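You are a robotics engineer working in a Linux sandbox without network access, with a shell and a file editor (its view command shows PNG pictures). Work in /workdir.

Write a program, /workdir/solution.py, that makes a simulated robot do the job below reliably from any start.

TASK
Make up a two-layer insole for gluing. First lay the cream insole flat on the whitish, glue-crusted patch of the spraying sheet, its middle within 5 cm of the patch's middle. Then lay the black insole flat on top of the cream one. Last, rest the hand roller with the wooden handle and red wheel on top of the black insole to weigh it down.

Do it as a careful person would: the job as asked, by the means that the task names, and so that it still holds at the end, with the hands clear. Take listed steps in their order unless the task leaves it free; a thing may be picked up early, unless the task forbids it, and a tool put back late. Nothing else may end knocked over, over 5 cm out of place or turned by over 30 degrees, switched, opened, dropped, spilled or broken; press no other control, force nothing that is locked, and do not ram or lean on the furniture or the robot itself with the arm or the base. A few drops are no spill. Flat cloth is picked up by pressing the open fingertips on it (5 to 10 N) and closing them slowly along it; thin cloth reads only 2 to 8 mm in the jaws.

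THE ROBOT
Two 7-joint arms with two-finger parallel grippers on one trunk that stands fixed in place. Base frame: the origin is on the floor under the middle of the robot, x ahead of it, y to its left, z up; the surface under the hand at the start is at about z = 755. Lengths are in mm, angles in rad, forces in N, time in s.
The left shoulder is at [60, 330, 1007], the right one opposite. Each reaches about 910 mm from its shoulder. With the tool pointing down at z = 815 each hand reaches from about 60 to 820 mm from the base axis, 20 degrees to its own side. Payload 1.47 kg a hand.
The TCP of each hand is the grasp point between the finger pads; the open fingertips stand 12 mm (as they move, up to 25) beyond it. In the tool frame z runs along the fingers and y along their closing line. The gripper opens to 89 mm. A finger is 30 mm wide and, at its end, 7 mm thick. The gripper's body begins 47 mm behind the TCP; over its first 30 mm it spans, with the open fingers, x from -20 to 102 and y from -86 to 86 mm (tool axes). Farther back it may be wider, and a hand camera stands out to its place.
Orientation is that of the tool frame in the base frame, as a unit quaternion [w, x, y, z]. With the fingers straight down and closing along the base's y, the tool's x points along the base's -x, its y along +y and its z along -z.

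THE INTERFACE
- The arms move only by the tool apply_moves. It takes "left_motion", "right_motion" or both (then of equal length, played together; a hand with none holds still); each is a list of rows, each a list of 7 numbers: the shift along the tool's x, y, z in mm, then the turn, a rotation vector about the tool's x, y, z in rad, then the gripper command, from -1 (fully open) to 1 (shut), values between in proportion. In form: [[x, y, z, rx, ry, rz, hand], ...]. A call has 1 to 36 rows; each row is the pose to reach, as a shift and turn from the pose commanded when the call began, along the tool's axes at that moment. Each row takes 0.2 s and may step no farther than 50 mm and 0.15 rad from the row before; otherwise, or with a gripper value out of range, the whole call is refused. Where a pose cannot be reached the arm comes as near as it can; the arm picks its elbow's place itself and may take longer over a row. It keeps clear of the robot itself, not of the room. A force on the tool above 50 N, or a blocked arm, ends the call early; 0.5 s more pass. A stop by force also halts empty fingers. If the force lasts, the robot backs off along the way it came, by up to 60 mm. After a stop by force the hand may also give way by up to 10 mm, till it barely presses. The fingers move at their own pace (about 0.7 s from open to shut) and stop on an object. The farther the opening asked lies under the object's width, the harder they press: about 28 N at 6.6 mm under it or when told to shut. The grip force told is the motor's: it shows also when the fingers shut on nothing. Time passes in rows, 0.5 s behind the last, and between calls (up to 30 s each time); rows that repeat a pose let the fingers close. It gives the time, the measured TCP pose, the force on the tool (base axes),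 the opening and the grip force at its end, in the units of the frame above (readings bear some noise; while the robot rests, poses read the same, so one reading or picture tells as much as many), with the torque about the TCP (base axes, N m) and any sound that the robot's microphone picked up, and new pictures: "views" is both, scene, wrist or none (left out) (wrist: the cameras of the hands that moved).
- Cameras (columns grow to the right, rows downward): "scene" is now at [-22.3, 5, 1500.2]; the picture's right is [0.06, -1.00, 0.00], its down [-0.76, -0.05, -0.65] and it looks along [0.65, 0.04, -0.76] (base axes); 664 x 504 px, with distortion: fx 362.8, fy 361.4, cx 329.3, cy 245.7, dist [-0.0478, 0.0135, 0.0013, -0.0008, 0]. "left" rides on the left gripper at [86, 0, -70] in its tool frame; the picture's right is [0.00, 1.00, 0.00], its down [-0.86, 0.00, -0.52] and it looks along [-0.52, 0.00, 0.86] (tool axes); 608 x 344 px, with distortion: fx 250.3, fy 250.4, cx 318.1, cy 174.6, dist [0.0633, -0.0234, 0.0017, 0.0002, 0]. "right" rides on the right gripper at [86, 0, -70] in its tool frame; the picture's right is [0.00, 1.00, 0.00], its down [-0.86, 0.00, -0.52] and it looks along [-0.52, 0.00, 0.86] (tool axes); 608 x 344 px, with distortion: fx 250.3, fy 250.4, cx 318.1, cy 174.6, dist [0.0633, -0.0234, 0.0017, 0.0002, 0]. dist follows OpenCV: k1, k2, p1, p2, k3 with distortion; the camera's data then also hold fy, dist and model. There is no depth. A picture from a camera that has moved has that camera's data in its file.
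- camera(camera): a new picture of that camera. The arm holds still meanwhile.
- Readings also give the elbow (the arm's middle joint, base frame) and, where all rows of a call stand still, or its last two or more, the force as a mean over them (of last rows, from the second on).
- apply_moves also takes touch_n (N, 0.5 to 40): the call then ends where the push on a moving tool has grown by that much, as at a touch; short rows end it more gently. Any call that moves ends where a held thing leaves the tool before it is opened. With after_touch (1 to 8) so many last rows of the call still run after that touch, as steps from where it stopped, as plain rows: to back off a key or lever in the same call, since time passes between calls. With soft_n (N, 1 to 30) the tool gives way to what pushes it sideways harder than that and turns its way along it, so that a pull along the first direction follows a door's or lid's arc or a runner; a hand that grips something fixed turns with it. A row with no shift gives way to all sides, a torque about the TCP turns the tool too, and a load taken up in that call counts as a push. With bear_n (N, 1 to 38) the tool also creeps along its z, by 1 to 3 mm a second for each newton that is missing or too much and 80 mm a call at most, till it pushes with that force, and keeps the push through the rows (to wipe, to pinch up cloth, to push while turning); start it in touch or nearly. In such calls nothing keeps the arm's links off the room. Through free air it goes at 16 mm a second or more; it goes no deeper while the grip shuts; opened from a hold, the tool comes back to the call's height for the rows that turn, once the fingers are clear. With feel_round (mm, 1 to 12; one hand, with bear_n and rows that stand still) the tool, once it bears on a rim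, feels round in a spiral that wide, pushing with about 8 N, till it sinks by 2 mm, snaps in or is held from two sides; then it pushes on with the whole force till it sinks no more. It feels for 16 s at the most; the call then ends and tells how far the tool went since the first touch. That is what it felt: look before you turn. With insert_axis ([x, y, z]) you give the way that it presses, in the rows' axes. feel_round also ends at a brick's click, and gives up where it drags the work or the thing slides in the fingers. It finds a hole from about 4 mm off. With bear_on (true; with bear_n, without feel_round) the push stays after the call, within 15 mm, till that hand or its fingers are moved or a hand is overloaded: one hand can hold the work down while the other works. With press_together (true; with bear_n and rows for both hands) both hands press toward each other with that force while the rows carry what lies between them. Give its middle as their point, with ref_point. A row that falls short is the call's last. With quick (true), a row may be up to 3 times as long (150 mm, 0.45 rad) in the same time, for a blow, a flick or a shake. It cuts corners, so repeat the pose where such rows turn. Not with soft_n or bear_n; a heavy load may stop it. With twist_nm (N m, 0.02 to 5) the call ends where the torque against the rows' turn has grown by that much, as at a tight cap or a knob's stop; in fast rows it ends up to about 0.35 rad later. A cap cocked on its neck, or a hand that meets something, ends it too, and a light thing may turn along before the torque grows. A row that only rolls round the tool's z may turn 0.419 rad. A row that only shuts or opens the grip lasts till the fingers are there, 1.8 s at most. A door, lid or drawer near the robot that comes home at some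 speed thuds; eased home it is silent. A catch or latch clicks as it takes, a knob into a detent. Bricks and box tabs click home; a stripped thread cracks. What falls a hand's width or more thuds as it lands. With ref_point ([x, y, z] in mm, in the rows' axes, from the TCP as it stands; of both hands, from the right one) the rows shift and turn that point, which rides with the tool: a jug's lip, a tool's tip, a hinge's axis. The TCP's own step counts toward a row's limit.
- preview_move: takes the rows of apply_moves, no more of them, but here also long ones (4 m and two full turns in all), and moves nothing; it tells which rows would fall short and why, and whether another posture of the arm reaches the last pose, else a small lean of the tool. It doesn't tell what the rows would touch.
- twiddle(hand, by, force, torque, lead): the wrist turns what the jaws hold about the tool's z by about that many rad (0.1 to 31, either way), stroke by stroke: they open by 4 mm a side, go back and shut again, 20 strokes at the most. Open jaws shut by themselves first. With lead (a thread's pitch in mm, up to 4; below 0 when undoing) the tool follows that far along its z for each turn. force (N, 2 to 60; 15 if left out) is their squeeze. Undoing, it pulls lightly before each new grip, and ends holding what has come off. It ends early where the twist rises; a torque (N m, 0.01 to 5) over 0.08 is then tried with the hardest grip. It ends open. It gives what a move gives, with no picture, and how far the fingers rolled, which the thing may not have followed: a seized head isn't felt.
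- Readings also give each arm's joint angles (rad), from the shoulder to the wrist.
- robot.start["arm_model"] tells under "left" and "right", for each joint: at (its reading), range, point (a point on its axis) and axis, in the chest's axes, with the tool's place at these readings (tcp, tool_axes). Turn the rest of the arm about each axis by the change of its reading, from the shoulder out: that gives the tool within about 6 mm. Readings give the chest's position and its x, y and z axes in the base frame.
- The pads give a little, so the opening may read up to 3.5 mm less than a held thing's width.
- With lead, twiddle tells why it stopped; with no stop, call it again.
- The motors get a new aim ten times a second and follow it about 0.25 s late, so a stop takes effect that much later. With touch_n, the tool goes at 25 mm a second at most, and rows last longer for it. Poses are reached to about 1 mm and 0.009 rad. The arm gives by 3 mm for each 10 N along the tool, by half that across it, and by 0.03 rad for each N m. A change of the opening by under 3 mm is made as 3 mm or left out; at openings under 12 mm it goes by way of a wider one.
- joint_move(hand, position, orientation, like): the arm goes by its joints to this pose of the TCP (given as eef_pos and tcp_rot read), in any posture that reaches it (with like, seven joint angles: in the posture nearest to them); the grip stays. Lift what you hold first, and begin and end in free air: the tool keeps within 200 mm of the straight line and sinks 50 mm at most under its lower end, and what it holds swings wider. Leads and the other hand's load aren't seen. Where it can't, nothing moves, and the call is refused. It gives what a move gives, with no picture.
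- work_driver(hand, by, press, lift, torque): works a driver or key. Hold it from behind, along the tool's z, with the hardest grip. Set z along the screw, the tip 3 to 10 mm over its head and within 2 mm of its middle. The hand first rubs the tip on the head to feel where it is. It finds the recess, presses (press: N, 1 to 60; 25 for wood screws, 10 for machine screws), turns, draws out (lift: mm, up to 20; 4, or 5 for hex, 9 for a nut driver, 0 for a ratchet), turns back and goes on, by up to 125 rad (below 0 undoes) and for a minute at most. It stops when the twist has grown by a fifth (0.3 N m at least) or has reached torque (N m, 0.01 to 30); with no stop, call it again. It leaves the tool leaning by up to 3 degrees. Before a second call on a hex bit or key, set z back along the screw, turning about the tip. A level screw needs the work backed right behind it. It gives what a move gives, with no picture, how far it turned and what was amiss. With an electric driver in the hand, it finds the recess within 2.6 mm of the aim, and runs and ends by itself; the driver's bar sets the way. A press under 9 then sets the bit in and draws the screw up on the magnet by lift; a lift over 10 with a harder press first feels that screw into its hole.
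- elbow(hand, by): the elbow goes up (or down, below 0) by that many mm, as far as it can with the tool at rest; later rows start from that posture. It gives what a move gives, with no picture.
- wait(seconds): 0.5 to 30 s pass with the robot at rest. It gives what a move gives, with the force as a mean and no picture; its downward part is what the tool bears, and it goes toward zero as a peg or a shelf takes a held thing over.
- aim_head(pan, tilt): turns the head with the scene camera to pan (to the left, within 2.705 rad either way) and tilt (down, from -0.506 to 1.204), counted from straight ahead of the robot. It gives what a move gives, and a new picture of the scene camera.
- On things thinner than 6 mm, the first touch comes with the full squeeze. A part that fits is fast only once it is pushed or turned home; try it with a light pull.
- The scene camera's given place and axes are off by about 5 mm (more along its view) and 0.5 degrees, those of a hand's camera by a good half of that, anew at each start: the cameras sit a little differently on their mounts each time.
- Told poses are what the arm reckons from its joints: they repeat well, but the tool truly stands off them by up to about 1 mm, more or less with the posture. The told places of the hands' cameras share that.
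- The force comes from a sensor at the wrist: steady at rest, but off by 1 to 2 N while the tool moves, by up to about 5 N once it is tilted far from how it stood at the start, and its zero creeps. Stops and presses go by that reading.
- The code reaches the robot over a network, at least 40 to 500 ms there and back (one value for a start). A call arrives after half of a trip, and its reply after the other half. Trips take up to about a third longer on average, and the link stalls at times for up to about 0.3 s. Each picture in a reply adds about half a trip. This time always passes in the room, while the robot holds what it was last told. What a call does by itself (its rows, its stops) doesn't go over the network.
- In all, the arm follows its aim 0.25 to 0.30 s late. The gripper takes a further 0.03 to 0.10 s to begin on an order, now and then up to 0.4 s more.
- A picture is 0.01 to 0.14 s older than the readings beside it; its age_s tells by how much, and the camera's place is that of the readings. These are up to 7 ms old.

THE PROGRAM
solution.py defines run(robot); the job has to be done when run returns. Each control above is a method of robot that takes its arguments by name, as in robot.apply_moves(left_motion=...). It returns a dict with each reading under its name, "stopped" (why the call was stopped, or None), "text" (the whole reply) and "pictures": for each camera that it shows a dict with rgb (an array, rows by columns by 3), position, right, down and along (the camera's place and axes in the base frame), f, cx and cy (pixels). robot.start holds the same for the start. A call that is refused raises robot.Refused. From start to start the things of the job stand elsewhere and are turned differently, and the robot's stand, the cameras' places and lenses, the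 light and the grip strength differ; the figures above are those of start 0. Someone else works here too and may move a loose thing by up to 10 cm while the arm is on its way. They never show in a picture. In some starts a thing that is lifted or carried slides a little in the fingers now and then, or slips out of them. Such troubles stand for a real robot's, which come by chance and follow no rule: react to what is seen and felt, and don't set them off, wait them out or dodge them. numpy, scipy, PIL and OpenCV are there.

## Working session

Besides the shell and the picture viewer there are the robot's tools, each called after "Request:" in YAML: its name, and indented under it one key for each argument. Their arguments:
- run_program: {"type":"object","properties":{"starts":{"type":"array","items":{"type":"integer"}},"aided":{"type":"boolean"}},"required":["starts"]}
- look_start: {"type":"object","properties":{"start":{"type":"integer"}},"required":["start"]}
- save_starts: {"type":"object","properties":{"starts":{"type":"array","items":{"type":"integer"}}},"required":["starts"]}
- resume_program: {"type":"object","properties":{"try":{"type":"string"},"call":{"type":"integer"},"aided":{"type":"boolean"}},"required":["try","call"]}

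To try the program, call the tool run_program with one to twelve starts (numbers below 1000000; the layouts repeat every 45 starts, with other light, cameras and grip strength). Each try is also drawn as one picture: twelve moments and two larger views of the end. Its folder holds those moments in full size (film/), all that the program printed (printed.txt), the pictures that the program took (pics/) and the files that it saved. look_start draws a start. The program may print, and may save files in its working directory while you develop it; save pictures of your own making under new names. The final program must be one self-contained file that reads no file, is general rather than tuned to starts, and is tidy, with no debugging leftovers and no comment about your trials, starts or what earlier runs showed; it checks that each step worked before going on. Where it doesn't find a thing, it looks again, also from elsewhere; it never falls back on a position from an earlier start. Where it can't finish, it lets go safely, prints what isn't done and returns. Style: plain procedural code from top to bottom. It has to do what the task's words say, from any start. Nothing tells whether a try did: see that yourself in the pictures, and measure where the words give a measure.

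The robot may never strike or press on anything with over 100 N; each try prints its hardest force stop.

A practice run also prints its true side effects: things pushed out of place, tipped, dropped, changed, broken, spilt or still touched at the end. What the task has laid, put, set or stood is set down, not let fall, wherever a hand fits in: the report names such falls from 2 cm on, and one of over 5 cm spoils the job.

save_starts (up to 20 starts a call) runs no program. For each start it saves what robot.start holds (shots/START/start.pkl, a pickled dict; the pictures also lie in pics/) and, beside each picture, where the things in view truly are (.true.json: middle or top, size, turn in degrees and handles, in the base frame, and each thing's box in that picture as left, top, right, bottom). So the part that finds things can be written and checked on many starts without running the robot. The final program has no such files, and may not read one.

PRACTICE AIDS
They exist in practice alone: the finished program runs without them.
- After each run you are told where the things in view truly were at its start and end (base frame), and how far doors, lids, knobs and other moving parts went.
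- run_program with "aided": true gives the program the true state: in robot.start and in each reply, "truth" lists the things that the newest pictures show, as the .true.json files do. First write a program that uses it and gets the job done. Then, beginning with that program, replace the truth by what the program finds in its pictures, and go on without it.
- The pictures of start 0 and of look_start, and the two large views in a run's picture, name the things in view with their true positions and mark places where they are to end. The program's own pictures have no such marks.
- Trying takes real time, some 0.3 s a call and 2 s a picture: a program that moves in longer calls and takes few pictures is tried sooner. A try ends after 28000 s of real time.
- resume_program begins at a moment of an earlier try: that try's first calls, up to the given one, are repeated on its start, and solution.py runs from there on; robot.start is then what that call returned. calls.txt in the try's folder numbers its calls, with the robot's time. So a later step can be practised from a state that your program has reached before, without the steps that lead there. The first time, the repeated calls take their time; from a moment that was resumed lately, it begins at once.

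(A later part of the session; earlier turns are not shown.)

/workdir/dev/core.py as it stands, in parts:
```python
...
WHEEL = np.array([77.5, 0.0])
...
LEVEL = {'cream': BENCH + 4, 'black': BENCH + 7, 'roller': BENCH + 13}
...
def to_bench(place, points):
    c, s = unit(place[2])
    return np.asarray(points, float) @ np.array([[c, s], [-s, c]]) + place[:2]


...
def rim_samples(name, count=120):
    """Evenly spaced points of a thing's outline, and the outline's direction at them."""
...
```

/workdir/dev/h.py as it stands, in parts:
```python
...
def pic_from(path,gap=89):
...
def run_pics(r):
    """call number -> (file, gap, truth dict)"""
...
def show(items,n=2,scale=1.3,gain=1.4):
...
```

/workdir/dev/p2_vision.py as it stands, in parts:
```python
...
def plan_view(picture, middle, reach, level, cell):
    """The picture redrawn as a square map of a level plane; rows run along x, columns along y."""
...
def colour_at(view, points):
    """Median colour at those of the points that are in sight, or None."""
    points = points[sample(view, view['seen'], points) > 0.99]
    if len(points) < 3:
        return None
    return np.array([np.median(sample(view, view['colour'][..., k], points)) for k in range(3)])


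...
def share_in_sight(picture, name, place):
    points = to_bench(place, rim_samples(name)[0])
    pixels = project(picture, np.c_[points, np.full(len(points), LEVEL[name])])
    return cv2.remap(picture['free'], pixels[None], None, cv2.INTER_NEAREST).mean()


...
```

```bash
cd /workdir/dev; cat > col2.py <<'EOF'
from h import *
rows=[]
for d in sorted(glob.glob('/workdir/runs/01[23467]_*')):
    r=os.path.basename(d)
    for c,(f,g,T) in run_pics(r).items():
        if c>170: break
        n='roller'
        if n not in T: continue
        p=pic_from(f,g)
        if share_in_sight(p,n,T[n][:3])<0.55: continue
        v=plan_view(p,T[n],175,LEVEL[n],1.5); pts=rim_samples(n)[0]
        wheel = WHEEL + np.mgrid[-10:11:5, -12:13:6].reshape(2, -1).T
        a=colour_at(v,to_bench(T[n][:3],pts*(1.15,1.5))); i=colour_at(v,to_bench(T[n][:3],wheel))
        if a is None or i is None:
            print('hidden',r,c); continue
        rows.append((i[1],i[1]-a[1],i[0],i[2],int(r[:3]),int(r.split('start')[1]),c))
np.set_printoptions(precision=2,suppress=True,linewidth=150)
a=np.array(rows); print(len(a)); print(np.percentile(a[:,:4],(0,1,5,50,95,99,100),axis=0)); print(a[np.argsort(a[:,0])[:8]]); print(a[np.argsort(a[:,1])[:8]])
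show([('017_start78',9),('017_start78',11),('016_start62',7),('017_start76',11)],scale=1.1,gain=1.2)
EOF
python col2.py
```

```text
hidden 014_start51 108
hidden 014_start51 131
hidden 017_start78 9
hidden 017_start78 11
401
[[ 0.23  0.    2.68 -0.3 ]
 [ 0.23  0.01  2.74 -0.29]
 [ 0.71  0.53  2.9  -0.25]
 [ 0.81  0.61  3.86 -0.16]
 [ 0.96  0.76  4.26 -0.08]
 [ 0.99  0.8   4.46 -0.04]
 [ 1.05  0.89  4.6  -0.04]]
[[  0.23   0.01   4.54  -0.28  12.    67.   113.  ]
 [  0.23   0.01   4.6   -0.28  12.    67.   162.  ]
 [  0.23   0.     4.46  -0.3   12.    67.   148.  ]
 [  0.23   0.01   4.47  -0.3   12.    67.   107.  ]
 [  0.23   0.01   4.54  -0.29  12.    67.   125.  ]
 [  0.23   0.01   4.41  -0.3   12.    67.   156.  ]
 [  0.63   0.54   3.64  -0.05  14.    61.    90.  ]
 [  0.64   0.55   4.06  -0.05  14.    61.    84.  ]]
[[  0.23   0.     4.46  -0.3   12.    67.   148.  ]
 [  0.23   0.01   4.54  -0.28  12.    67.   113.  ]
 [  0.23   0.01   4.41  -0.3   12.    67.   156.  ]
 [  0.23   0.01   4.54  -0.29  12.    67.   125.  ]
 [  0.23   0.01   4.47  -0.3   12.    67.   107.  ]
 [  0.23   0.01   4.6   -0.28  12.    67.   162.  ]
 [  0.71   0.49   3.87  -0.06  12.    71.    87.  ]
 [  0.72   0.49   4.03  -0.13  14.    50.    80.  ]]
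```

View /workdir/dev/m.png

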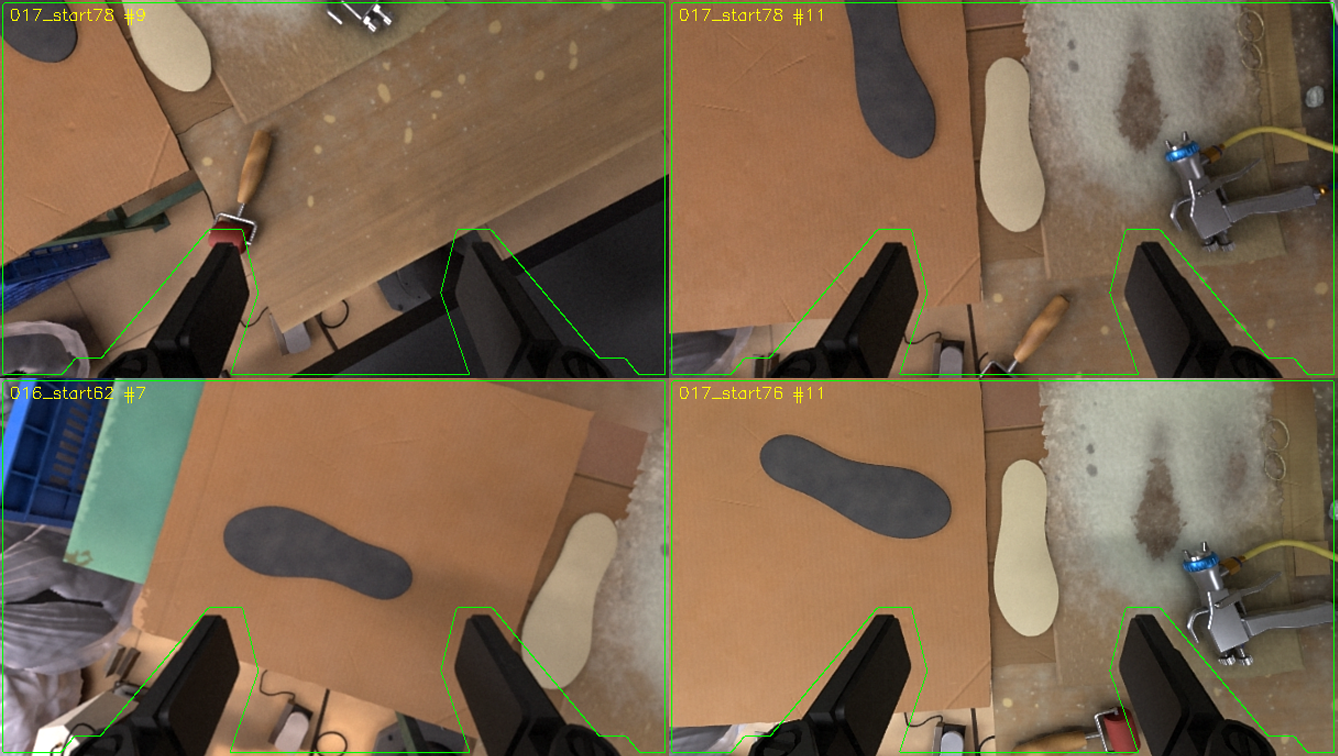

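```bash
cd /workdir/dev; awk 'length>100{print FILENAME": "FNR": "length}' p?_*.py; python -m pyflakes core.py 2>&1 | head; wc -l core.py; sed -n '/^def choose_hold/,/^def carry_height/p;/^def pick_up/,/^def release/p' p4_handle.py
```

```text
python3.13: No module named pyflakes
829 core.py
def choose_hold(name, place, goal, grips, failed):
    """The handiest hold that serves all the way from a place to a goal, or None."""
    costs = {}
    for (rank, (station, offset, turn, width)), lean in product(enumerate(grips), LEANS):
        if name == 'roller':  # taken by the middle of the pads, not by their lowest edge
            station -= 11 * np.sign(lean) * np.cos(turn)
        hold = (station, offset, turn, width, lean)
        poses = poses_along(*route(name, place, goal, hold, BENCH))
        approach = [raised(poses[0], HOVER), rolled(poses[0], ROLL), rolled(poses[0], -ROLL)]
        failures = sum(hold == other and mismatch(name, place, spot) < 15 for other, spot in failed)
        if failures < 2 and all(map(reachable, approach + poses)):
            strain = max(abs(stretch(pose) - 410) for pose in poses)
            costs[hold] = (abs(lean - (0.2 if name == 'roller' else 0.4)) + rank / 5 + failures / 4
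                           + max(strain - 200, 0) / 60 + max(map(skew, poses)) / 3
                           + 4 * max(0.15 - wrist_bend(poses[0]), 0))
    return min(costs, key=costs.get, default=None)


def carry_height(seen, name, goal, hold):
def pick_up(arm, seen, name, hold):
    width = hold[3]
    opening = width + (21 if name == 'roller' else 15)
    move(arm, hold_pose(seen[name], hold, BENCH + HOVER))
    if twisted(arm):
        untwist(arm, hand_pose(arm))
    for height, tolerance in ((70, 25), (30, 10)):
        move(arm, hold_pose(seen[name], hold, BENCH + height), opening)
        check_place(arm, seen, name, tolerance)
    pose = hold_pose(seen[name], hold, BENCH)
    if name == 'roller':
        pose[2] = feel_ground(arm, pose) + 1
    else:
        on_cream = name == 'black' and depth_inside('cream', seen['cream'], pose[:2])[0] > 0
        pose = stand_fingers(arm, pose, BENCH + 3.5 if on_cream else 0)
    move(arm, pose)
    check_place(arm, seen, name, 12)
    arm['width'] = width - 2
    work_fingers(arm, pose, width - 14)
    check_grip(arm)


def release(arm, pose, gap):
```

Request:
run_program:
  starts: [91,93,98,99,102,105,106,110,112,114,116,117]
  aided: true

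```text
start 91: the program ran to its end; ended at 255 s after 128 calls; force stops 0; side effects: none; picture: runs/018_start91/film.png
truly, at the start (base frame, mm): medium foam insole middle [696.0, 276.0, 755.0], turned -179.0 degrees; spraying sheet top [785.0, 85.0, 755.0], turned -90.0 degrees; large black foam insole middle [704.0, 602.0, 758.0], turned 56.0 degrees; hand roller middle [328.0, 232.0, 763.0], turned -5.0 degrees; spray width knob middle [527.0, 12.0, 765.0], turned to 180.0 degrees (shut 0.0, open 180.0); glue flow knob middle [527.0, -11.0, 765.0], turned to 360.0 degrees (shut 0.0, open 360.0); glue spray gun middle [618.0, -28.0, 771.0], turned 21.0 degrees; spray gun trigger middle [624.0, -26.0, 771.0], turned to -0.0 degrees (shut 0.0, open 16.0); roller wheel middle [405.0, 224.0, 769.0], turned to -0.0 degrees (shut 0.0, open 360.0); crumpled film scrap middle [718.0, -159.0, 755.0]; rubber band middle [784.0, -78.0, 756.0], turned -75.0 degrees; rubber band middle [827.0, -81.0, 756.0], turned -75.0 degrees
truly, at the end (base frame, mm): spraying sheet top [785.0, 85.0, 755.0], turned -90.0 degrees; large black foam insole middle [777.0, 101.0, 759.0], turned 163.0 degrees; hand roller middle [786.0, 92.0, 774.0], turned 160.0 degrees; roller wheel middle [714.0, 118.0, 779.0], turned to 116.9 degrees (shut 0.0, open 360.0); spray gun trigger middle [624.0, -26.0, 771.0], turned to -0.0 degrees (shut 0.0, open 16.0); glue spray gun middle [618.0, -28.0, 771.0], turned 21.0 degrees; rubber band middle [784.0, -78.0, 756.0], turned -75.0 degrees; spray width knob middle [527.0, 12.0, 765.0], turned to 180.0 degrees (shut 0.0, open 180.0); glue flow knob middle [527.0, -11.0, 765.0], turned to 360.0 degrees (shut 0.0,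 open 360.0); rubber band middle [827.0, -81.0, 756.0], turned -75.0 degrees; crumpled film scrap middle [718.0, -159.0, 755.0]; blue air hose middle [591.0, -549.0, 797.0]; spray can middle [1121.0, 83.0, 835.0], turned -102.0 degrees; small bottle middle [1122.0, 134.0, 813.0], turned -90.0 degrees; dusty bag of rags middle [1085.0, -41.0, 794.0], turned -98.0 degrees; blue crate lid middle [658.0, -395.0, 757.0], turned -90.0 degrees
truly, parts that move: spray width knob turns from 0 (shut) to 180 (open) degrees: 180 at the start, 180 to 180 on the way, 180 at the end; glue flow knob turns from 0 (shut) to 360 (open) degrees: 360 at the start, 360 to 360 on the way, 360 at the end; spray gun trigger turns from 0 (shut) to 16 (open) degrees: -0 at the start, -0 to -0 on the way, -0 at the end; roller wheel turns from 0 (shut) to 360 (open) degrees: -0 at the start, -12.5 to 158.6 on the way, 116.9 at the end
Done: the cream insole lies on the patch, the black one on it, the roller on top.

start 93: the program ran to its end; ended at 549 s after 289 calls; force stops 0; side effects: none; picture: runs/018_start93/film.png
truly, at the start (base frame, mm): medium foam insole middle [696.0, 226.0, 755.0], turned -179.0 degrees; spraying sheet top [785.0, 35.0, 755.0], turned -90.0 degrees; large black foam insole middle [587.0, 539.0, 758.0], turned 19.0 degrees; hand roller middle [384.0, 1.0, 763.0], turned -68.0 degrees; spray width knob middle [527.0, -38.0, 765.0], turned to 180.0 degrees (shut 0.0, open 180.0); roller wheel middle [412.0, -71.0, 769.0], turned to -0.0 degrees (shut 0.0, open 360.0); glue flow knob middle [527.0, -61.0, 765.0], turned to 360.0 degrees (shut 0.0, open 360.0); glue spray gun middle [618.0, -78.0, 771.0], turned 21.0 degrees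; spray gun trigger middle [624.0, -76.0, 771.0], turned to -0.0 degrees (shut 0.0, open 16.0); crumpled film scrap middle [718.0, -209.0, 755.0]; rubber band middle [784.0, -128.0, 756.0], turned -75.0 degrees
truly, at the end (base frame, mm): medium foam insole middle [777.0, 57.0, 756.0], turned 161.0 degrees; spraying sheet top [785.0, 35.0, 755.0], turned -90.0 degrees; large black foam insole middle [775.0, 59.0, 759.0], turned 162.0 degrees; hand roller middle [786.0, 53.0, 774.0], turned 159.0 degrees; roller wheel middle [714.0, 81.0, 780.0], turned to -15.3 degrees (shut 0.0, open 360.0); spray gun trigger middle [624.0, -76.0, 771.0], turned to -0.0 degrees (shut 0.0, open 16.0); glue spray gun middle [618.0, -78.0, 771.0], turned 21.0 degrees; spray width knob middle [527.0, -38.0, 765.0], turned to 180.0 degrees (shut 0.0, open 180.0); rubber band middle [784.0, -128.0, 756.0], turned -75.0 degrees; glue flow knob middle [527.0, -61.0, 765.0], turned to 360.0 degrees (shut 0.0, open 360.0); rubber band middle [827.0, -131.0, 756.0], turned -75.0 degrees; crumpled film scrap middle [718.0, -209.0, 755.0]; blue air hose middle [591.0, -599.0, 797.0]; spray can middle [1121.0, 33.0, 835.0], turned -102.0 degrees; dusty bag of rags middle [1085.0, -91.0, 794.0], turned -98.0 degrees; blue crate lid middle [658.0, -445.0, 757.0], turned -90.0 degrees
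truly, parts that move: spray width knob turns from 0 (shut) to 180 (open) degrees: 180 at the start, 180 to 180 on the way, 180 at the end; roller wheel turns from 0 (shut) to 360 (open) degrees: -0 at the start, -28.5 to 29.6 on the way, -15.3 at the end; glue flow knob turns from 0 (shut) to 360 (open) degrees: 360 at the start, 360 to 360 on the way, 360 at the end; spray gun trigger turns from 0 (shut) to 16 (open) degrees: -0 at the start, -0 to -0 on the way, -0 at the end
Setback with the roller: stopped in row 19 (left hand): the held thing left the tool; the commanded pose is now the measured one
Setback with the roller: stopped in row 8 (left hand): the held thing left the tool; the commanded pose is now the measured one
Setback with the roller: stopped in row 7 (left hand): the held thing left the tool; the commanded pose is now the measured one
Setback with the roller: stopped in row 7 (left hand): the held thing left the tool; the commanded pose is now the measured one
Setback with the roller: stopped in row 7 (left hand): the held thing left the tool; the commanded pose is now the measured one
Done: the cream insole lies on the patch, the black one on it, the roller on top.

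start 98: the program ran to its end; ended at 265 s after 128 calls; force stops 0; side effects: none; picture: runs/018_start98/film.png
truly, at the start (base frame, mm): medium foam insole middle [746.0, 326.0, 755.0], turned -179.0 degrees; spraying sheet top [835.0, 135.0, 755.0], turned -90.0 degrees; large black foam insole middle [834.0, 527.0, 758.0], turned 79.0 degrees; hand roller middle [410.0, 323.0, 763.0], turned -116.0 degrees; glue flow knob middle [577.0, 39.0, 765.0], turned to 360.0 degrees (shut 0.0, open 360.0); spray width knob middle [577.0, 61.0, 765.0], turned to 180.0 degrees (shut 0.0, open 180.0); glue spray gun middle [668.0, 22.0, 771.0], turned 21.0 degrees; spray gun trigger middle [674.0, 24.0, 771.0], turned to -0.0 degrees (shut 0.0, open 16.0); roller wheel middle [375.0, 254.0, 769.0], turned to -0.0 degrees (shut 0.0, open 360.0); crumpled film scrap middle [768.0, -109.0, 755.0]
truly, at the end (base frame, mm): medium foam insole middle [824.0, 150.0, 756.0], turned 170.0 degrees; spraying sheet top [835.0, 135.0, 755.0], turned -90.0 degrees; large black foam insole middle [826.0, 152.0, 759.0], turned 171.0 degrees; hand roller middle [836.0, 149.0, 774.0], turned 169.0 degrees; roller wheel middle [761.0, 165.0, 780.0], turned to -3.0 degrees (shut 0.0, open 360.0); spray gun trigger middle [674.0, 24.0, 771.0], turned to -0.0 degrees (shut 0.0, open 16.0); glue spray gun middle [668.0, 22.0, 771.0], turned 21.0 degrees; rubber band middle [834.0, -28.0, 756.0], turned -75.0 degrees; spray width knob middle [577.0, 61.0, 765.0], turned to 180.0 degrees (shut 0.0, open 180.0); rubber band middle [877.0, -31.0, 756.0], turned -75.0 degrees; glue flow knob middle [577.0, 39.0, 765.0], turned to 360.0 degrees (shut 0.0, open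 360.0); crumpled film scrap middle [768.0, -109.0, 755.0]; blue air hose middle [641.0, -499.0, 797.0]; lid middle [1172.0, 184.0, 866.0], turned -90.0 degrees; spray can middle [1171.0, 133.0, 835.0], turned -102.0 degrees; small bottle middle [1172.0, 184.0, 813.0], turned -90.0 degrees
truly, parts that move: glue flow knob turns from 0 (shut) to 360 (open) degrees: 360 at the start, 360 to 360 on the way, 360 at the end; spray width knob turns from 0 (shut) to 180 (open) degrees: 180 at the start, 180 to 180 on the way, 180 at the end; spray gun trigger turns from 0 (shut) to 16 (open) degrees: -0 at the start, -0 to -0 on the way, -0 at the end; roller wheel turns from 0 (shut) to 360 (open) degrees: -0 at the start, -3.3 to -0 on the way, -3 at the end
Setback with the black insole: stopped in row 9 (left hand): the held thing left the tool; the commanded pose is now the measured one
Done: the cream insole lies on the patch, the black one on it, the roller on top.

start 99: the program ran to its end; ended at 382 s after 179 calls; force stops 0; side effects: none; picture: runs/018_start99/film.png
truly, at the start (base frame, mm): medium foam insole middle [746.0, 226.0, 755.0], turned -179.0 degrees; spraying sheet top [835.0, 35.0, 755.0], turned -90.0 degrees; large black foam insole middle [831.0, 375.0, 758.0], turned -140.0 degrees; hand roller middle [397.0, 34.0, 763.0], turned -121.0 degrees; roller wheel middle [356.0, -32.0, 769.0], turned to -0.0 degrees (shut 0.0, open 360.0); spray width knob middle [577.0, -39.0, 765.0], turned to 180.0 degrees (shut 0.0, open 180.0); glue flow knob middle [577.0, -61.0, 765.0], turned to 360.0 degrees (shut 0.0, open 360.0); glue spray gun middle [668.0, -78.0, 771.0], turned 21.0 degrees; spray gun trigger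 middle [674.0, -76.0, 771.0], turned to -0.0 degrees (shut 0.0, open 16.0); crumpled film scrap middle [768.0, -209.0, 755.0]; rubber band middle [834.0, -128.0, 756.0], turned -75.0 degrees
truly, at the end (base frame, mm): medium foam insole middle [822.0, 55.0, 756.0], turned 159.0 degrees; spraying sheet top [835.0, 35.0, 755.0], turned -90.0 degrees; large black foam insole middle [824.0, 59.0, 759.0], turned 159.0 degrees; hand roller middle [816.0, 55.0, 774.0], turned 156.0 degrees; roller wheel middle [746.0, 86.0, 779.0], turned to -8.7 degrees (shut 0.0, open 360.0); spray gun trigger middle [674.0, -76.0, 771.0], turned to -0.0 degrees (shut 0.0, open 16.0); glue spray gun middle [668.0, -78.0, 771.0], turned 21.0 degrees; spray width knob middle [577.0, -39.0, 765.0], turned to 180.0 degrees (shut 0.0, open 180.0); glue flow knob middle [577.0, -61.0, 765.0], turned to 360.0 degrees (shut 0.0, open 360.0); rubber band middle [834.0, -128.0, 756.0], turned -75.0 degrees; rubber band middle [877.0, -131.0, 756.0], turned -75.0 degrees; crumpled film scrap middle [768.0, -209.0, 755.0]; blue air hose middle [641.0, -599.0, 797.0]; spray can middle [1171.0, 33.0, 835.0], turned -102.0 degrees; small bottle middle [1172.0, 84.0, 813.0], turned -90.0 degrees
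truly, parts that move: roller wheel turns from 0 (shut) to 360 (open) degrees: -0 at the start, -10 to 0.4 on the way, -8.7 at the end; spray width knob turns from 0 (shut) to 180 (open) degrees: 180 at the start, 180 to 180 on the way, 180 at the end; glue flow knob turns from 0 (shut) to 360 (open) degrees: 360 at the start, 360 to 360 on the way, 360 at the end; spray gun trigger turns from 0 (shut) to 16 (open) degrees: -0 at the start, -0 to -0 on the way, -0 at the end
Setback with the cream insole: stopped in row 9 (left hand): the held thing left the tool; the commanded pose is now the measured one
Setback with the black insole: stopped in row 2 (left hand): the held thing left the tool; the commanded pose is now the measured one
Setback with the black insole: stopped in row 20 (left hand): the held thing left the tool; the commanded pose is now the measured one
Setback with the roller: stopped in row 17 (left hand): the held thing left the tool; the commanded pose is now the measured one
Done: the cream insole lies on the patch, the black one on it, the roller on top.

start 102: the program ran to its end; ended at 475 s after 216 calls; force stops 0; side effects: none; picture: runs/018_start102/film.png
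truly, at the start (base frame, mm): medium foam insole middle [696.0, 276.0, 755.0], turned -179.0 degrees; spraying sheet top [785.0, 85.0, 755.0], turned -90.0 degrees; large black foam insole middle [857.0, 567.0, 758.0], turned -74.0 degrees; hand roller middle [429.0, 255.0, 763.0], turned 127.0 degrees; roller wheel middle [384.0, 318.0, 769.0], turned to -0.0 degrees (shut 0.0, open 360.0); spray width knob middle [527.0, 12.0, 765.0], turned to 180.0 degrees (shut 0.0, open 180.0); glue flow knob middle [527.0, -11.0, 765.0], turned to 360.0 degrees (shut 0.0, open 360.0); glue spray gun middle [618.0, -27.0, 771.0], turned 21.0 degrees; spray gun trigger middle [624.0, -26.0, 771.0], turned to -0.0 degrees (shut 0.0, open 16.0); crumpled film scrap middle [718.0, -159.0, 755.0]
truly, at the end (base frame, mm): medium foam insole middle [695.0, 126.0, 756.0], turned 161.0 degrees; spraying sheet top [785.0, 85.0, 755.0], turned -90.0 degrees; large black foam insole middle [770.0, 98.0, 759.0], turned 161.0 degrees; hand roller middle [780.0, 88.0, 774.0], turned 158.0 degrees; roller wheel middle [708.0, 117.0, 780.0], turned to -11.0 degrees (shut 0.0, open 360.0); spray gun trigger middle [624.0, -26.0, 771.0], turned to -0.0 degrees (shut 0.0, open 16.0); glue spray gun middle [618.0, -27.0, 771.0], turned 21.0 degrees; rubber band middle [784.0, -78.0, 756.0], turned -75.0 degrees; spray width knob middle [527.0, 12.0, 765.0], turned to 180.0 degrees (shut 0.0, open 180.0); glue flow knob middle [527.0, -11.0, 765.0], turned to 360.0 degrees (shut 0.0, open 360.0); rubber band middle [827.0, -81.0, 756.0], turned -75.0 degrees; crumpled film scrap middle [718.0, -159.0, 755.0]; blue air hose middle [591.0, -549.0, 797.0]; spray can middle [1121.0, 83.0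, 835.0], turned -102.0 degrees; small bottle middle [1122.0, 134.0, 813.0], turned -90.0 degrees; dusty bag of rags middle [1085.0, -41.0, 794.0], turned -98.0 degrees
truly, parts that move: roller wheel turns from 0 (shut) to 360 (open) degrees: -0 at the start, -13.6 to -0 on the way, -11 at the end; spray width knob turns from 0 (shut) to 180 (open) degrees: 180 at the start, 180 to 180 on the way, 180 at the end; glue flow knob turns from 0 (shut) to 360 (open) degrees: 360 at the start, 360 to 360 on the way, 360 at the end; spray gun trigger turns from 0 (shut) to 16 (open) degrees: -0 at the start, -0 to -0 on the way, -0 at the end
Done: the cream insole lies on the patch, the black one on it, the roller on top.

start 105: the program ran to its end; ended at 276 s after 138 calls; force stops 0; side effects: none; picture: runs/018_start105/film.png
truly, at the start (base frame, mm): medium foam insole middle [696.0, 276.0, 755.0], turned -179.0 degrees; spraying sheet top [785.0, 85.0, 755.0], turned -90.0 degrees; large black foam insole middle [636.0, 515.0, 758.0], turned 4.0 degrees; hand roller middle [353.0, 185.0, 763.0], turned 167.0 degrees; spray width knob middle [527.0, 12.0, 765.0], turned to 180.0 degrees (shut 0.0, open 180.0); glue flow knob middle [527.0, -11.0, 765.0], turned to 360.0 degrees (shut 0.0, open 360.0); glue spray gun middle [618.0, -28.0, 771.0], turned 21.0 degrees; spray gun trigger middle [624.0, -26.0, 771.0], turned to -0.0 degrees (shut 0.0, open 16.0); roller wheel middle [278.0, 203.0, 769.0], turned to -0.0 degrees (shut 0.0, open 360.0); crumpled film scrap middle [718.0, -159.0, 755.0]; rubber band middle [784.0, -78.0, 756.0], turned -75.0 degrees
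truly, at the end (base frame, mm): medium foam insole middle [776.0, 92.0, 756.0], turned 168.0 degrees; spraying sheet top [785.0, 85.0, 755.0], turned -90.0 degrees; large black foam insole middle [774.0, 90.0, 759.0], turned 166.0 degrees; hand roller middle [784.0, 80.0, 774.0], turned 164.0 degrees; roller wheel middle [710.0, 102.0, 780.0], turned to -2.7 degrees (shut 0.0, open 360.0); spray gun trigger middle [624.0, -26.0, 771.0], turned to -0.0 degrees (shut 0.0, open 16.0); glue spray gun middle [618.0, -28.0, 771.0], turned 21.0 degrees; rubber band middle [784.0, -78.0, 756.0], turned -75.0 degrees; spray width knob middle [527.0, 12.0, 765.0], turned to 180.0 degrees (shut 0.0, open 180.0); glue flow knob middle [527.0, -11.0, 765.0], turned to 360.0 degrees (shut 0.0, open 360.0); rubber band middle [827.0, -81.0, 756.0], turned -75.0 degrees; crumpled film scrap middle [718.0, -159.0, 755.0]; blue air hose middle [591.0, -549.0, 797.0]; lid middle [1122.0, 134.0, 866.0], turned -90.0 degrees; spray can middle [1121.0, 83.0, 835.0], turned -102.0 degrees; dusty bag of rags middle [1085.0, -41.0, 794.0], turned -98.0 degrees
truly, parts that move: spray width knob turns from 0 (shut) to 180 (open) degrees: 180 at the start, 180 to 180 on the way, 180 at the end; glue flow knob turns from 0 (shut) to 360 (open) degrees: 360 at the start, 360 to 360 on the way, 360 at the end; spray gun trigger turns from 0 (shut) to 16 (open) degrees: -0 at the start, -0 to -0 on the way, -0 at the end; roller wheel turns from 0 (shut) to 360 (open) degrees: -0 at the start, -2.7 to 1.5 on the way, -2.7 at the end; extractor fan blades turns from 0 (shut) to 360 (open) degrees: 0 at the start, 0 to 0 on the way, 0 at the end
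Setback with the black insole: stopped in row 20 (left hand): the held thing left the tool; the commanded pose is now the measured one
Setback with the black insole: stopped in row 10 (left hand): the held thing left the tool; the commanded pose is now the measured one
Setback with the roller: stopped in row 3 (left hand): the held thing left the tool; the commanded pose is now the measured one
Done: the cream insole lies on the patch, the black one on it, the roller on top.

start 106: the program ran to its end; ended at 220 s after 95 calls; force stops 0; side effects: none; picture: runs/018_start106/film.png
truly, at the start (base frame, mm): medium foam insole middle [696.0, 276.0, 755.0], turned -179.0 degrees; spraying sheet top [785.0, 85.0, 755.0], turned -90.0 degrees; large black foam insole middle [831.0, 453.0, 758.0], turned -72.0 degrees; hand roller middle [368.0, 160.0, 763.0], turned 26.0 degrees; spray width knob middle [527.0, 12.0, 765.0], turned to 180.0 degrees (shut 0.0, open 180.0); glue flow knob middle [527.0, -11.0, 765.0], turned to 360.0 degrees (shut 0.0, open 360.0); glue spray gun middle [618.0, -28.0, 771.0], turned 21.0 degrees; spray gun trigger middle [624.0, -26.0, 771.0], turned to -0.0 degrees (shut 0.0, open 16.0); roller wheel middle [438.0, 193.0, 769.0], turned to -0.0 degrees (shut 0.0, open 360.0); crumpled film scrap middle [718.0, -159.0, 755.0]; rubber band middle [784.0, -78.0, 756.0], turned -75.0 degrees
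truly, at the end (base frame, mm): medium foam insole middle [775.0, 101.0, 756.0], turned 163.0 degrees; spraying sheet top [785.0, 85.0, 755.0], turned -90.0 degrees; large black foam insole middle [775.0, 101.0, 759.0], turned 163.0 degrees; hand roller middle [785.0, 92.0, 774.0], turned 161.0 degrees; roller wheel middle [713.0, 118.0, 780.0], turned to 2.5 degrees (shut 0.0, open 360.0); spray gun trigger middle [624.0, -26.0, 771.0], turned to -0.0 degrees (shut 0.0, open 16.0); glue spray gun middle [618.0, -28.0, 771.0], turned 21.0 degrees; rubber band middle [784.0, -78.0, 756.0], turned -75.0 degrees; spray width knob middle [527.0, 12.0, 765.0], turned to 180.0 degrees (shut 0.0, open 180.0); glue flow knob middle [527.0, -11.0, 765.0], turned to 360.0 degrees (shut 0.0, open 360.0); rubber band middle [827.0, -81.0, 756.0], turned -75.0 degrees; crumpled film scrap middle [718.0, -159.0, 755.0]; blue air hose middle [591.0, -549.0, 797.0]; spray can middle [1121.0, 83.0, 835.0], turned -102.0 degrees; dusty bag of rags middle [1085.0, -41.0, 794.0], turned -98.0 degrees; blue crate lid middle [658.0, -395.0, 757.0], turned -90.0 degrees
truly, parts that move: spray width knob turns from 0 (shut) to 180 (open) degrees: 180 at the start, 180 to 180 on the way, 180 at the end; glue flow knob turns from 0 (shut) to 360 (open) degrees: 360 at the start, 360 to 360 on the way, 360 at the end; spray gun trigger turns from 0 (shut) to 16 (open) degrees: -0 at the start, -0 to -0 on the way, -0 at the end; roller wheel turns from 0 (shut) to 360 (open) degrees: -0 at the start, -0.6 to 2.5 on the way, 2.5 at the end
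Setback with the black insole: it is not where it was seen
Done: the cream insole lies on the patch, the black one on it, the roller on top.

start 110: the program ran to its end; ended at 461 s after 265 calls; force stops 0; side effects: none; picture: runs/018_start110/film.png
truly, at the start (base frame, mm): medium foam insole middle [696.0, 326.0, 755.0], turned -179.0 degrees; spraying sheet top [785.0, 135.0, 755.0], turned -90.0 degrees; large black foam insole middle [640.0, 526.0, 758.0], turned -64.0 degrees; hand roller middle [271.0, 228.0, 763.0], turned 83.0 degrees; glue flow knob middle [527.0, 39.0, 765.0], turned to 360.0 degrees (shut 0.0, open 360.0); spray width knob middle [527.0, 62.0, 765.0], turned to 180.0 degrees (shut 0.0, open 180.0); glue spray gun middle [618.0, 23.0, 771.0], turned 21.0 degrees; spray gun trigger middle [624.0, 24.0, 771.0], turned to -0.0 degrees (shut 0.0, open 16.0); roller wheel middle [282.0, 305.0, 769.0], turned to -0.0 degrees (shut 0.0, open 360.0); crumpled film scrap middle [718.0, -109.0, 755.0]; rubber band middle [784.0, -28.0, 756.0], turned -75.0 degrees; rubber band middle [827.0, -31.0, 756.0], turned -75.0 degrees; yellow glue hose middle [769.0, -306.0, 901.0]
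truly, at the end (base frame, mm): medium foam insole middle [773.0, 149.0, 756.0], turned 166.0 degrees; spraying sheet top [785.0, 135.0, 755.0], turned -90.0 degrees; large black foam insole middle [771.0, 150.0, 759.0], turned 166.0 degrees; hand roller middle [781.0, 141.0, 774.0], turned 163.0 degrees; roller wheel middle [708.0, 164.0, 779.0], turned to -9.9 degrees (shut 0.0, open 360.0); spray gun trigger middle [624.0, 24.0, 771.0], turned to -0.0 degrees (shut 0.0, open 16.0); glue spray gun middle [618.0, 23.0, 771.0], turned 21.0 degrees; rubber band middle [784.0, -28.0, 756.0], turned -75.0 degrees; spray width knob middle [527.0, 62.0, 765.0], turned to 180.0 degrees (shut 0.0, open 180.0); glue flow knob middle [527.0, 39.0, 765.0], turned to 360.0 degrees (shut 0.0, open 360.0); rubber band middle [827.0, -31.0, 756.0], turned -75.0 degrees; crumpled film scrap middle [718.0, -109.0, 755.0]; blue air hose middle [591.0, -499.0, 797.0]; lid middle [1122.0, 184.0, 866.0], turned -90.0 degrees; spray can middle [1121.0, 133.0, 835.0], turned -102.0 degrees; dusty bag of rags middle [1085.0, 9.0, 794.0], turned -98.0 degrees
truly, parts that move: glue flow knob turns from 0 (shut) to 360 (open) degrees: 360 at the start, 360 to 360 on the way, 360 at the end; spray width knob turns from 0 (shut) to 180 (open) degrees: 180 at the start, 180 to 180 on the way, 180 at the end; spray gun trigger turns from 0 (shut) to 16 (open) degrees: -0 at the start, -0 to -0 on the way, -0 at the end; roller wheel turns from 0 (shut) to 360 (open) degrees: -0 at the start, -60 to 8.9 on the way, -9.9 at the end
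Setback with the cream insole: the fingers hold nothing
Setback with the black insole: stopped in row 17 (left hand): the held thing left the tool; the commanded pose is now the measured one
Setback with the black insole: stopped in row 28 (left hand): the held thing left the tool; the commanded pose is now the measured one
Setback with the black insole: the fingers hold nothing
Setback with the black insole: the fingers hold nothing
Setback with the black insole: stopped in row 3 (left hand): the held thing left the tool; the commanded pose is now the measured one
Setback with the black insole: the fingers hold nothing
Setback with the black insole: stopped in row 3 (left hand): the held thing left the tool; the commanded pose is now the measured one
Setback with the roller: stopped in row 8 (left hand): the held thing left the tool; the commanded pose is now the measured one
Done: the cream insole lies on the patch, the black one on it, the roller on top.

start 112: the program ran to its end; ended at 299 s after 160 calls; force stops 0; side effects: none; picture: runs/018_start112/film.png
truly, at the start (base frame, mm): medium foam insole middle [696.0, 276.0, 755.0], turned -179.0 degrees; spraying sheet top [785.0, 85.0, 755.0], turned -90.0 degrees; large black foam insole middle [646.0, 555.0, 758.0], turned 144.0 degrees; hand roller middle [345.0, 245.0, 763.0], turned 127.0 degrees; spray width knob middle [527.0, 12.0, 765.0], turned to 180.0 degrees (shut 0.0, open 180.0); glue flow knob middle [527.0, -11.0, 765.0], turned to 360.0 degrees (shut 0.0, open 360.0); glue spray gun middle [618.0, -28.0, 771.0], turned 21.0 degrees; spray gun trigger middle [624.0, -26.0, 771.0], turned to -0.0 degrees (shut 0.0, open 16.0); crumpled film scrap middle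 [718.0, -159.0, 755.0]; rubber band middle [784.0, -78.0, 756.0], turned -75.0 degrees; rubber band middle [827.0, -81.0, 756.0], turned -75.0 degrees; roller wheel middle [299.0, 308.0, 769.0], turned to -0.0 degrees (shut 0.0, open 360.0)
truly, at the end (base frame, mm): spraying sheet top [785.0, 85.0, 755.0], turned -90.0 degrees; large black foam insole middle [774.0, 99.0, 759.0], turned 163.0 degrees; hand roller middle [783.0, 90.0, 774.0], turned 160.0 degrees; roller wheel middle [711.0, 116.0, 780.0], turned to 6.7 degrees (shut 0.0, open 360.0); spray gun trigger middle [624.0, -26.0, 771.0], turned to -0.0 degrees (shut 0.0, open 16.0); glue spray gun middle [618.0, -28.0, 771.0], turned 21.0 degrees; rubber band middle [784.0, -78.0, 756.0], turned -75.0 degrees; spray width knob middle [527.0, 12.0, 765.0], turned to 180.0 degrees (shut 0.0, open 180.0); glue flow knob middle [527.0, -11.0, 765.0], turned to 360.0 degrees (shut 0.0, open 360.0); rubber band middle [827.0, -81.0, 756.0], turned -75.0 degrees; crumpled film scrap middle [718.0, -159.0, 755.0]; blue air hose middle [591.0, -549.0, 797.0]; spray can middle [1121.0, 83.0, 835.0], turned -102.0 degrees; small bottle middle [1122.0, 134.0, 813.0], turned -90.0 degrees; dusty bag of rags middle [1085.0, -41.0, 794.0], turned -98.0 degrees
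truly, parts that move: spray width knob turns from 0 (shut) to 180 (open) degrees: 180 at the start, 180 to 180 on the way, 180 at the end; glue flow knob turns from 0 (shut) to 360 (open) degrees: 360 at the start, 360 to 360 on the way, 360 at the end; spray gun trigger turns from 0 (shut) to 16 (open) degrees: -0 at the start, -0 to -0 on the way, -0 at the end; roller wheel turns from 0 (shut) to 360 (open) degrees: -0 at the start, -2 to 7.9 on the way, 6.7 at the end
Setback with the cream insole: stopped in row 8 (left hand): the held thing left the tool; the commanded pose is now the measured one
Setback with the cream insole: stopped in row 10 (left hand): the held thing left the tool; the commanded pose is now the measured one
Setback with the roller: stopped in row 6 (left hand): the held thing left the tool; the commanded pose is now the measured one
Done: the cream insole lies on the patch, the black one on it, the roller on top.

start 114: the program ran to its end; ended at 262 s after 120 calls; force stops 0; side effects: none; picture: runs/018_start114/film.png
truly, at the start (base frame, mm): medium foam insole middle [696.0, 276.0, 755.0], turned -179.0 degrees; spraying sheet top [785.0, 85.0, 755.0], turned -90.0 degrees; large black foam insole middle [768.0, 537.0, 758.0], turned 125.0 degrees; hand roller middle [377.0, 217.0, 763.0], turned 148.0 degrees; glue flow knob middle [527.0, -11.0, 765.0], turned to 360.0 degrees (shut 0.0, open 360.0); spray width knob middle [527.0, 12.0, 765.0], turned to 180.0 degrees (shut 0.0, open 180.0); glue spray gun middle [618.0, -28.0, 771.0], turned 21.0 degrees; spray gun trigger middle [624.0, -26.0, 771.0], turned to -0.0 degrees (shut 0.0, open 16.0); crumpled film scrap middle [718.0, -159.0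, 755.0]; roller wheel middle [312.0, 258.0, 769.0], turned to -0.0 degrees (shut 0.0, open 360.0); rubber band middle [784.0, -78.0, 756.0], turned -75.0 degrees; rubber band middle [827.0, -81.0, 756.0], turned -75.0 degrees
truly, at the end (base frame, mm): medium foam insole middle [773.0, 106.0, 756.0], turned 166.0 degrees; spraying sheet top [785.0, 85.0, 755.0], turned -90.0 degrees; large black foam insole middle [773.0, 110.0, 759.0], turned 167.0 degrees; hand roller middle [785.0, 107.0, 774.0], turned 164.0 degrees; roller wheel middle [711.0, 129.0, 780.0], turned to 131.8 degrees (shut 0.0, open 360.0); spray gun trigger middle [624.0, -26.0, 771.0], turned to -0.0 degrees (shut 0.0, open 16.0); glue spray gun middle [618.0, -28.0, 771.0], turned 21.0 degrees; rubber band middle [784.0, -78.0, 756.0], turned -75.0 degrees; spray width knob middle [527.0, 12.0, 765.0], turned to 180.0 degrees (shut 0.0, open 180.0); glue flow knob middle [527.0, -11.0, 765.0], turned to 360.0 degrees (shut 0.0, open 360.0); rubber band middle [827.0, -81.0, 756.0], turned -75.0 degrees; crumpled film scrap middle [718.0, -159.0, 755.0]; blue air hose middle [591.0, -549.0, 797.0]; lid middle [1122.0, 134.0, 866.0], turned -90.0 degrees; spray can middle [1121.0, 83.0, 835.0], turned -102.0 degrees; small bottle middle [1122.0, 134.0, 813.0], turned -90.0 degrees
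truly, parts that move: glue flow knob turns from 0 (shut) to 360 (open) degrees: 360 at the start, 360 to 360 on the way, 360 at the end; spray width knob turns from 0 (shut) to 180 (open) degrees: 180 at the start, 180 to 180 on the way, 180 at the end; spray gun trigger turns from 0 (shut) to 16 (open) degrees: -0 at the start, -0 to -0 on the way, -0 at the end; roller wheel turns from 0 (shut) to 360 (open) degrees: -0 at the start, -0 to 135.4 on the way, 131.8 at the end
Setback with the roller: it is not where it was seen
Done: the cream insole lies on the patch, the black one on it, the roller on top.

start 116: the program ran to its end; ended at 296 s after 124 calls; force stops 0; side effects: none; picture: runs/018_start116/film.png
truly, at the start (base frame, mm): medium foam insole middle [746.0, 276.0, 755.0], turned -179.0 degrees; spraying sheet top [835.0, 85.0, 755.0], turned -90.0 degrees; large black foam insole middle [866.0, 654.0, 758.0], turned 148.0 degrees; hand roller middle [305.0, 228.0, 763.0], turned -80.0 degrees; spray width knob middle [577.0, 12.0, 765.0], turned to 180.0 degrees (shut 0.0, open 180.0); glue flow knob middle [577.0, -11.0, 765.0], turned to 360.0 degrees (shut 0.0, open 360.0); roller wheel middle [317.0, 152.0, 769.0], turned to -0.0 degrees (shut 0.0, open 360.0); glue spray gun middle [668.0, -27.0, 771.0], turned 21.0 degrees; spray gun trigger middle [674.0, -26.0, 771.0], turned to -0.0 degrees (shut 0.0, open 16.0)
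truly, at the end (base frame, mm): medium foam insole middle [823.0, 105.0, 756.0], turned 164.0 degrees; spraying sheet top [835.0, 85.0, 755.0], turned -90.0 degrees; large black foam insole middle [823.0, 109.0, 759.0], turned 165.0 degrees; hand roller middle [834.0, 103.0, 774.0], turned 163.0 degrees; roller wheel middle [760.0, 126.0, 780.0], turned to 0.9 degrees (shut 0.0, open 360.0); spray gun trigger middle [674.0, -26.0, 771.0], turned to -0.0 degrees (shut 0.0, open 16.0); glue spray gun middle [668.0, -27.0, 771.0], turned 21.0 degrees; spray width knob middle [577.0, 12.0, 765.0], turned to 180.0 degrees (shut 0.0, open 180.0); rubber band middle [834.0, -78.0, 756.0], turned -75.0 degrees; glue flow knob middle [577.0, -11.0, 765.0], turned to 360.0 degrees (shut 0.0, open 360.0); rubber band middle [877.0, -81.0, 756.0], turned -75.0 degrees; crumpled film scrap middle [768.0, -159.0, 755.0]; blue air hose middle [641.0, -549.0, 797.0]; spray can middle [1171.0, 83.0, 835.0], turned -102.0 degrees; small bottle middle [1172.0, 134.0, 813.0], turned -90.0 degrees; dusty bag of rags middle [1135.0, -41.0, 794.0], turned -98.0 degrees
truly, parts that move: spray width knob turns from 0 (shut) to 180 (open) degrees: 180 at the start, 180 to 180 on the way, 180 at the end; glue flow knob turns from 0 (shut) to 360 (open) degrees: 360 at the start, 360 to 360 on the way, 360 at the end; roller wheel turns from 0 (shut) to 360 (open) degrees: -0 at the start, -1.3 to 0.9 on the way, 0.9 at the end; spray gun trigger turns from 0 (shut) to 16 (open) degrees: -0 at the start, -0 to -0 on the way, -0 at the end
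Setback with the black insole: stopped in row 23 (left hand): the held thing left the tool; the commanded pose is now the measured one
Done: the cream insole lies on the patch, the black one on it, the roller on top.

start 117: the program ran to its end; ended at 265 s after 122 calls; force stops 0; side effects: none; picture: runs/018_start117/film.png
truly, at the start (base frame, mm): medium foam insole middle [696.0, 276.0, 755.0], turned -179.0 degrees; spraying sheet top [785.0, 85.0, 755.0], turned -90.0 degrees; large black foam insole middle [680.0, 447.0, 758.0], turned -177.0 degrees; hand roller middle [328.0, 248.0, 763.0], turned -171.0 degrees; glue flow knob middle [527.0, -11.0, 765.0], turned to 360.0 degrees (shut 0.0, open 360.0); spray width knob middle [527.0, 12.0, 765.0], turned to 180.0 degrees (shut 0.0, open 180.0); glue spray gun middle [618.0, -28.0, 771.0], turned 21.0 degrees; spray gun trigger middle [624.0, -26.0, 771.0], turned to -0.0 degrees (shut 0.0, open 16.0); roller wheel middle [252.0, 237.0, 769.0], turned to -0.0 degrees (shut 0.0, open 360.0); crumpled film scrap middle [718.0, -159.0, 755.0]; rubber band middle [784.0, -78.0, 756.0], turned -75.0 degrees
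truly, at the end (base frame, mm): medium foam insole middle [775.0, 106.0, 756.0], turned 164.0 degrees; spraying sheet top [785.0, 85.0, 755.0], turned -90.0 degrees; large black foam insole middle [775.0, 108.0, 759.0], turned 165.0 degrees; hand roller middle [785.0, 102.0, 774.0], turned 161.0 degrees; roller wheel middle [713.0, 128.0, 780.0], turned to 4.5 degrees (shut 0.0, open 360.0); spray gun trigger middle [624.0, -26.0, 771.0], turned to -0.0 degrees (shut 0.0, open 16.0); glue spray gun middle [618.0, -28.0, 771.0], turned 21.0 degrees; rubber band middle [784.0, -78.0, 756.0], turned -75.0 degrees; spray width knob middle [527.0, 12.0, 765.0], turned to 180.0 degrees (shut 0.0, open 180.0); glue flow knob middle [527.0, -11.0, 765.0], turned to 360.0 degrees (shut 0.0, open 360.0); rubber band middle [827.0, -81.0, 756.0], turned -75.0 degrees; crumpled film scrap middle [718.0, -159.0, 755.0]; blue air hose middle [591.0, -549.0, 797.0]; spray can button middle [1121.0, 83.0, 924.0], slid to -0.0 (shut 0.0, open 3.0); lid middle [1122.0, 134.0, 866.0], turned -90.0 degrees; spray can middle [1121.0, 83.0, 835.0], turned -102.0 degrees
truly, parts that move: glue flow knob turns from 0 (shut) to 360 (open) degrees: 360 at the start, 360 to 360 on the way, 360 at the end; spray width knob turns from 0 (shut) to 180 (open) degrees: 180 at the start, 180 to 180 on the way, 180 at the end; spray gun trigger turns from 0 (shut) to 16 (open) degrees: -0 at the start, -0 to -0 on the way, -0 at the end; roller wheel turns from 0 (shut) to 360 (open) degrees: -0 at the start, -2.8 to 4.5 on the way, 4.5 at the end; spray can button slides from 0 (shut) to 3 (open) mm: -0 at the start, -0 to -0 on the way, -0 at the end
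Setback with the cream insole: stopped in row 9 (left hand): the held thing left the tool; the commanded pose is now the measured one
Done: the cream insole lies on the patch, the black one on it, the roller on top.
```

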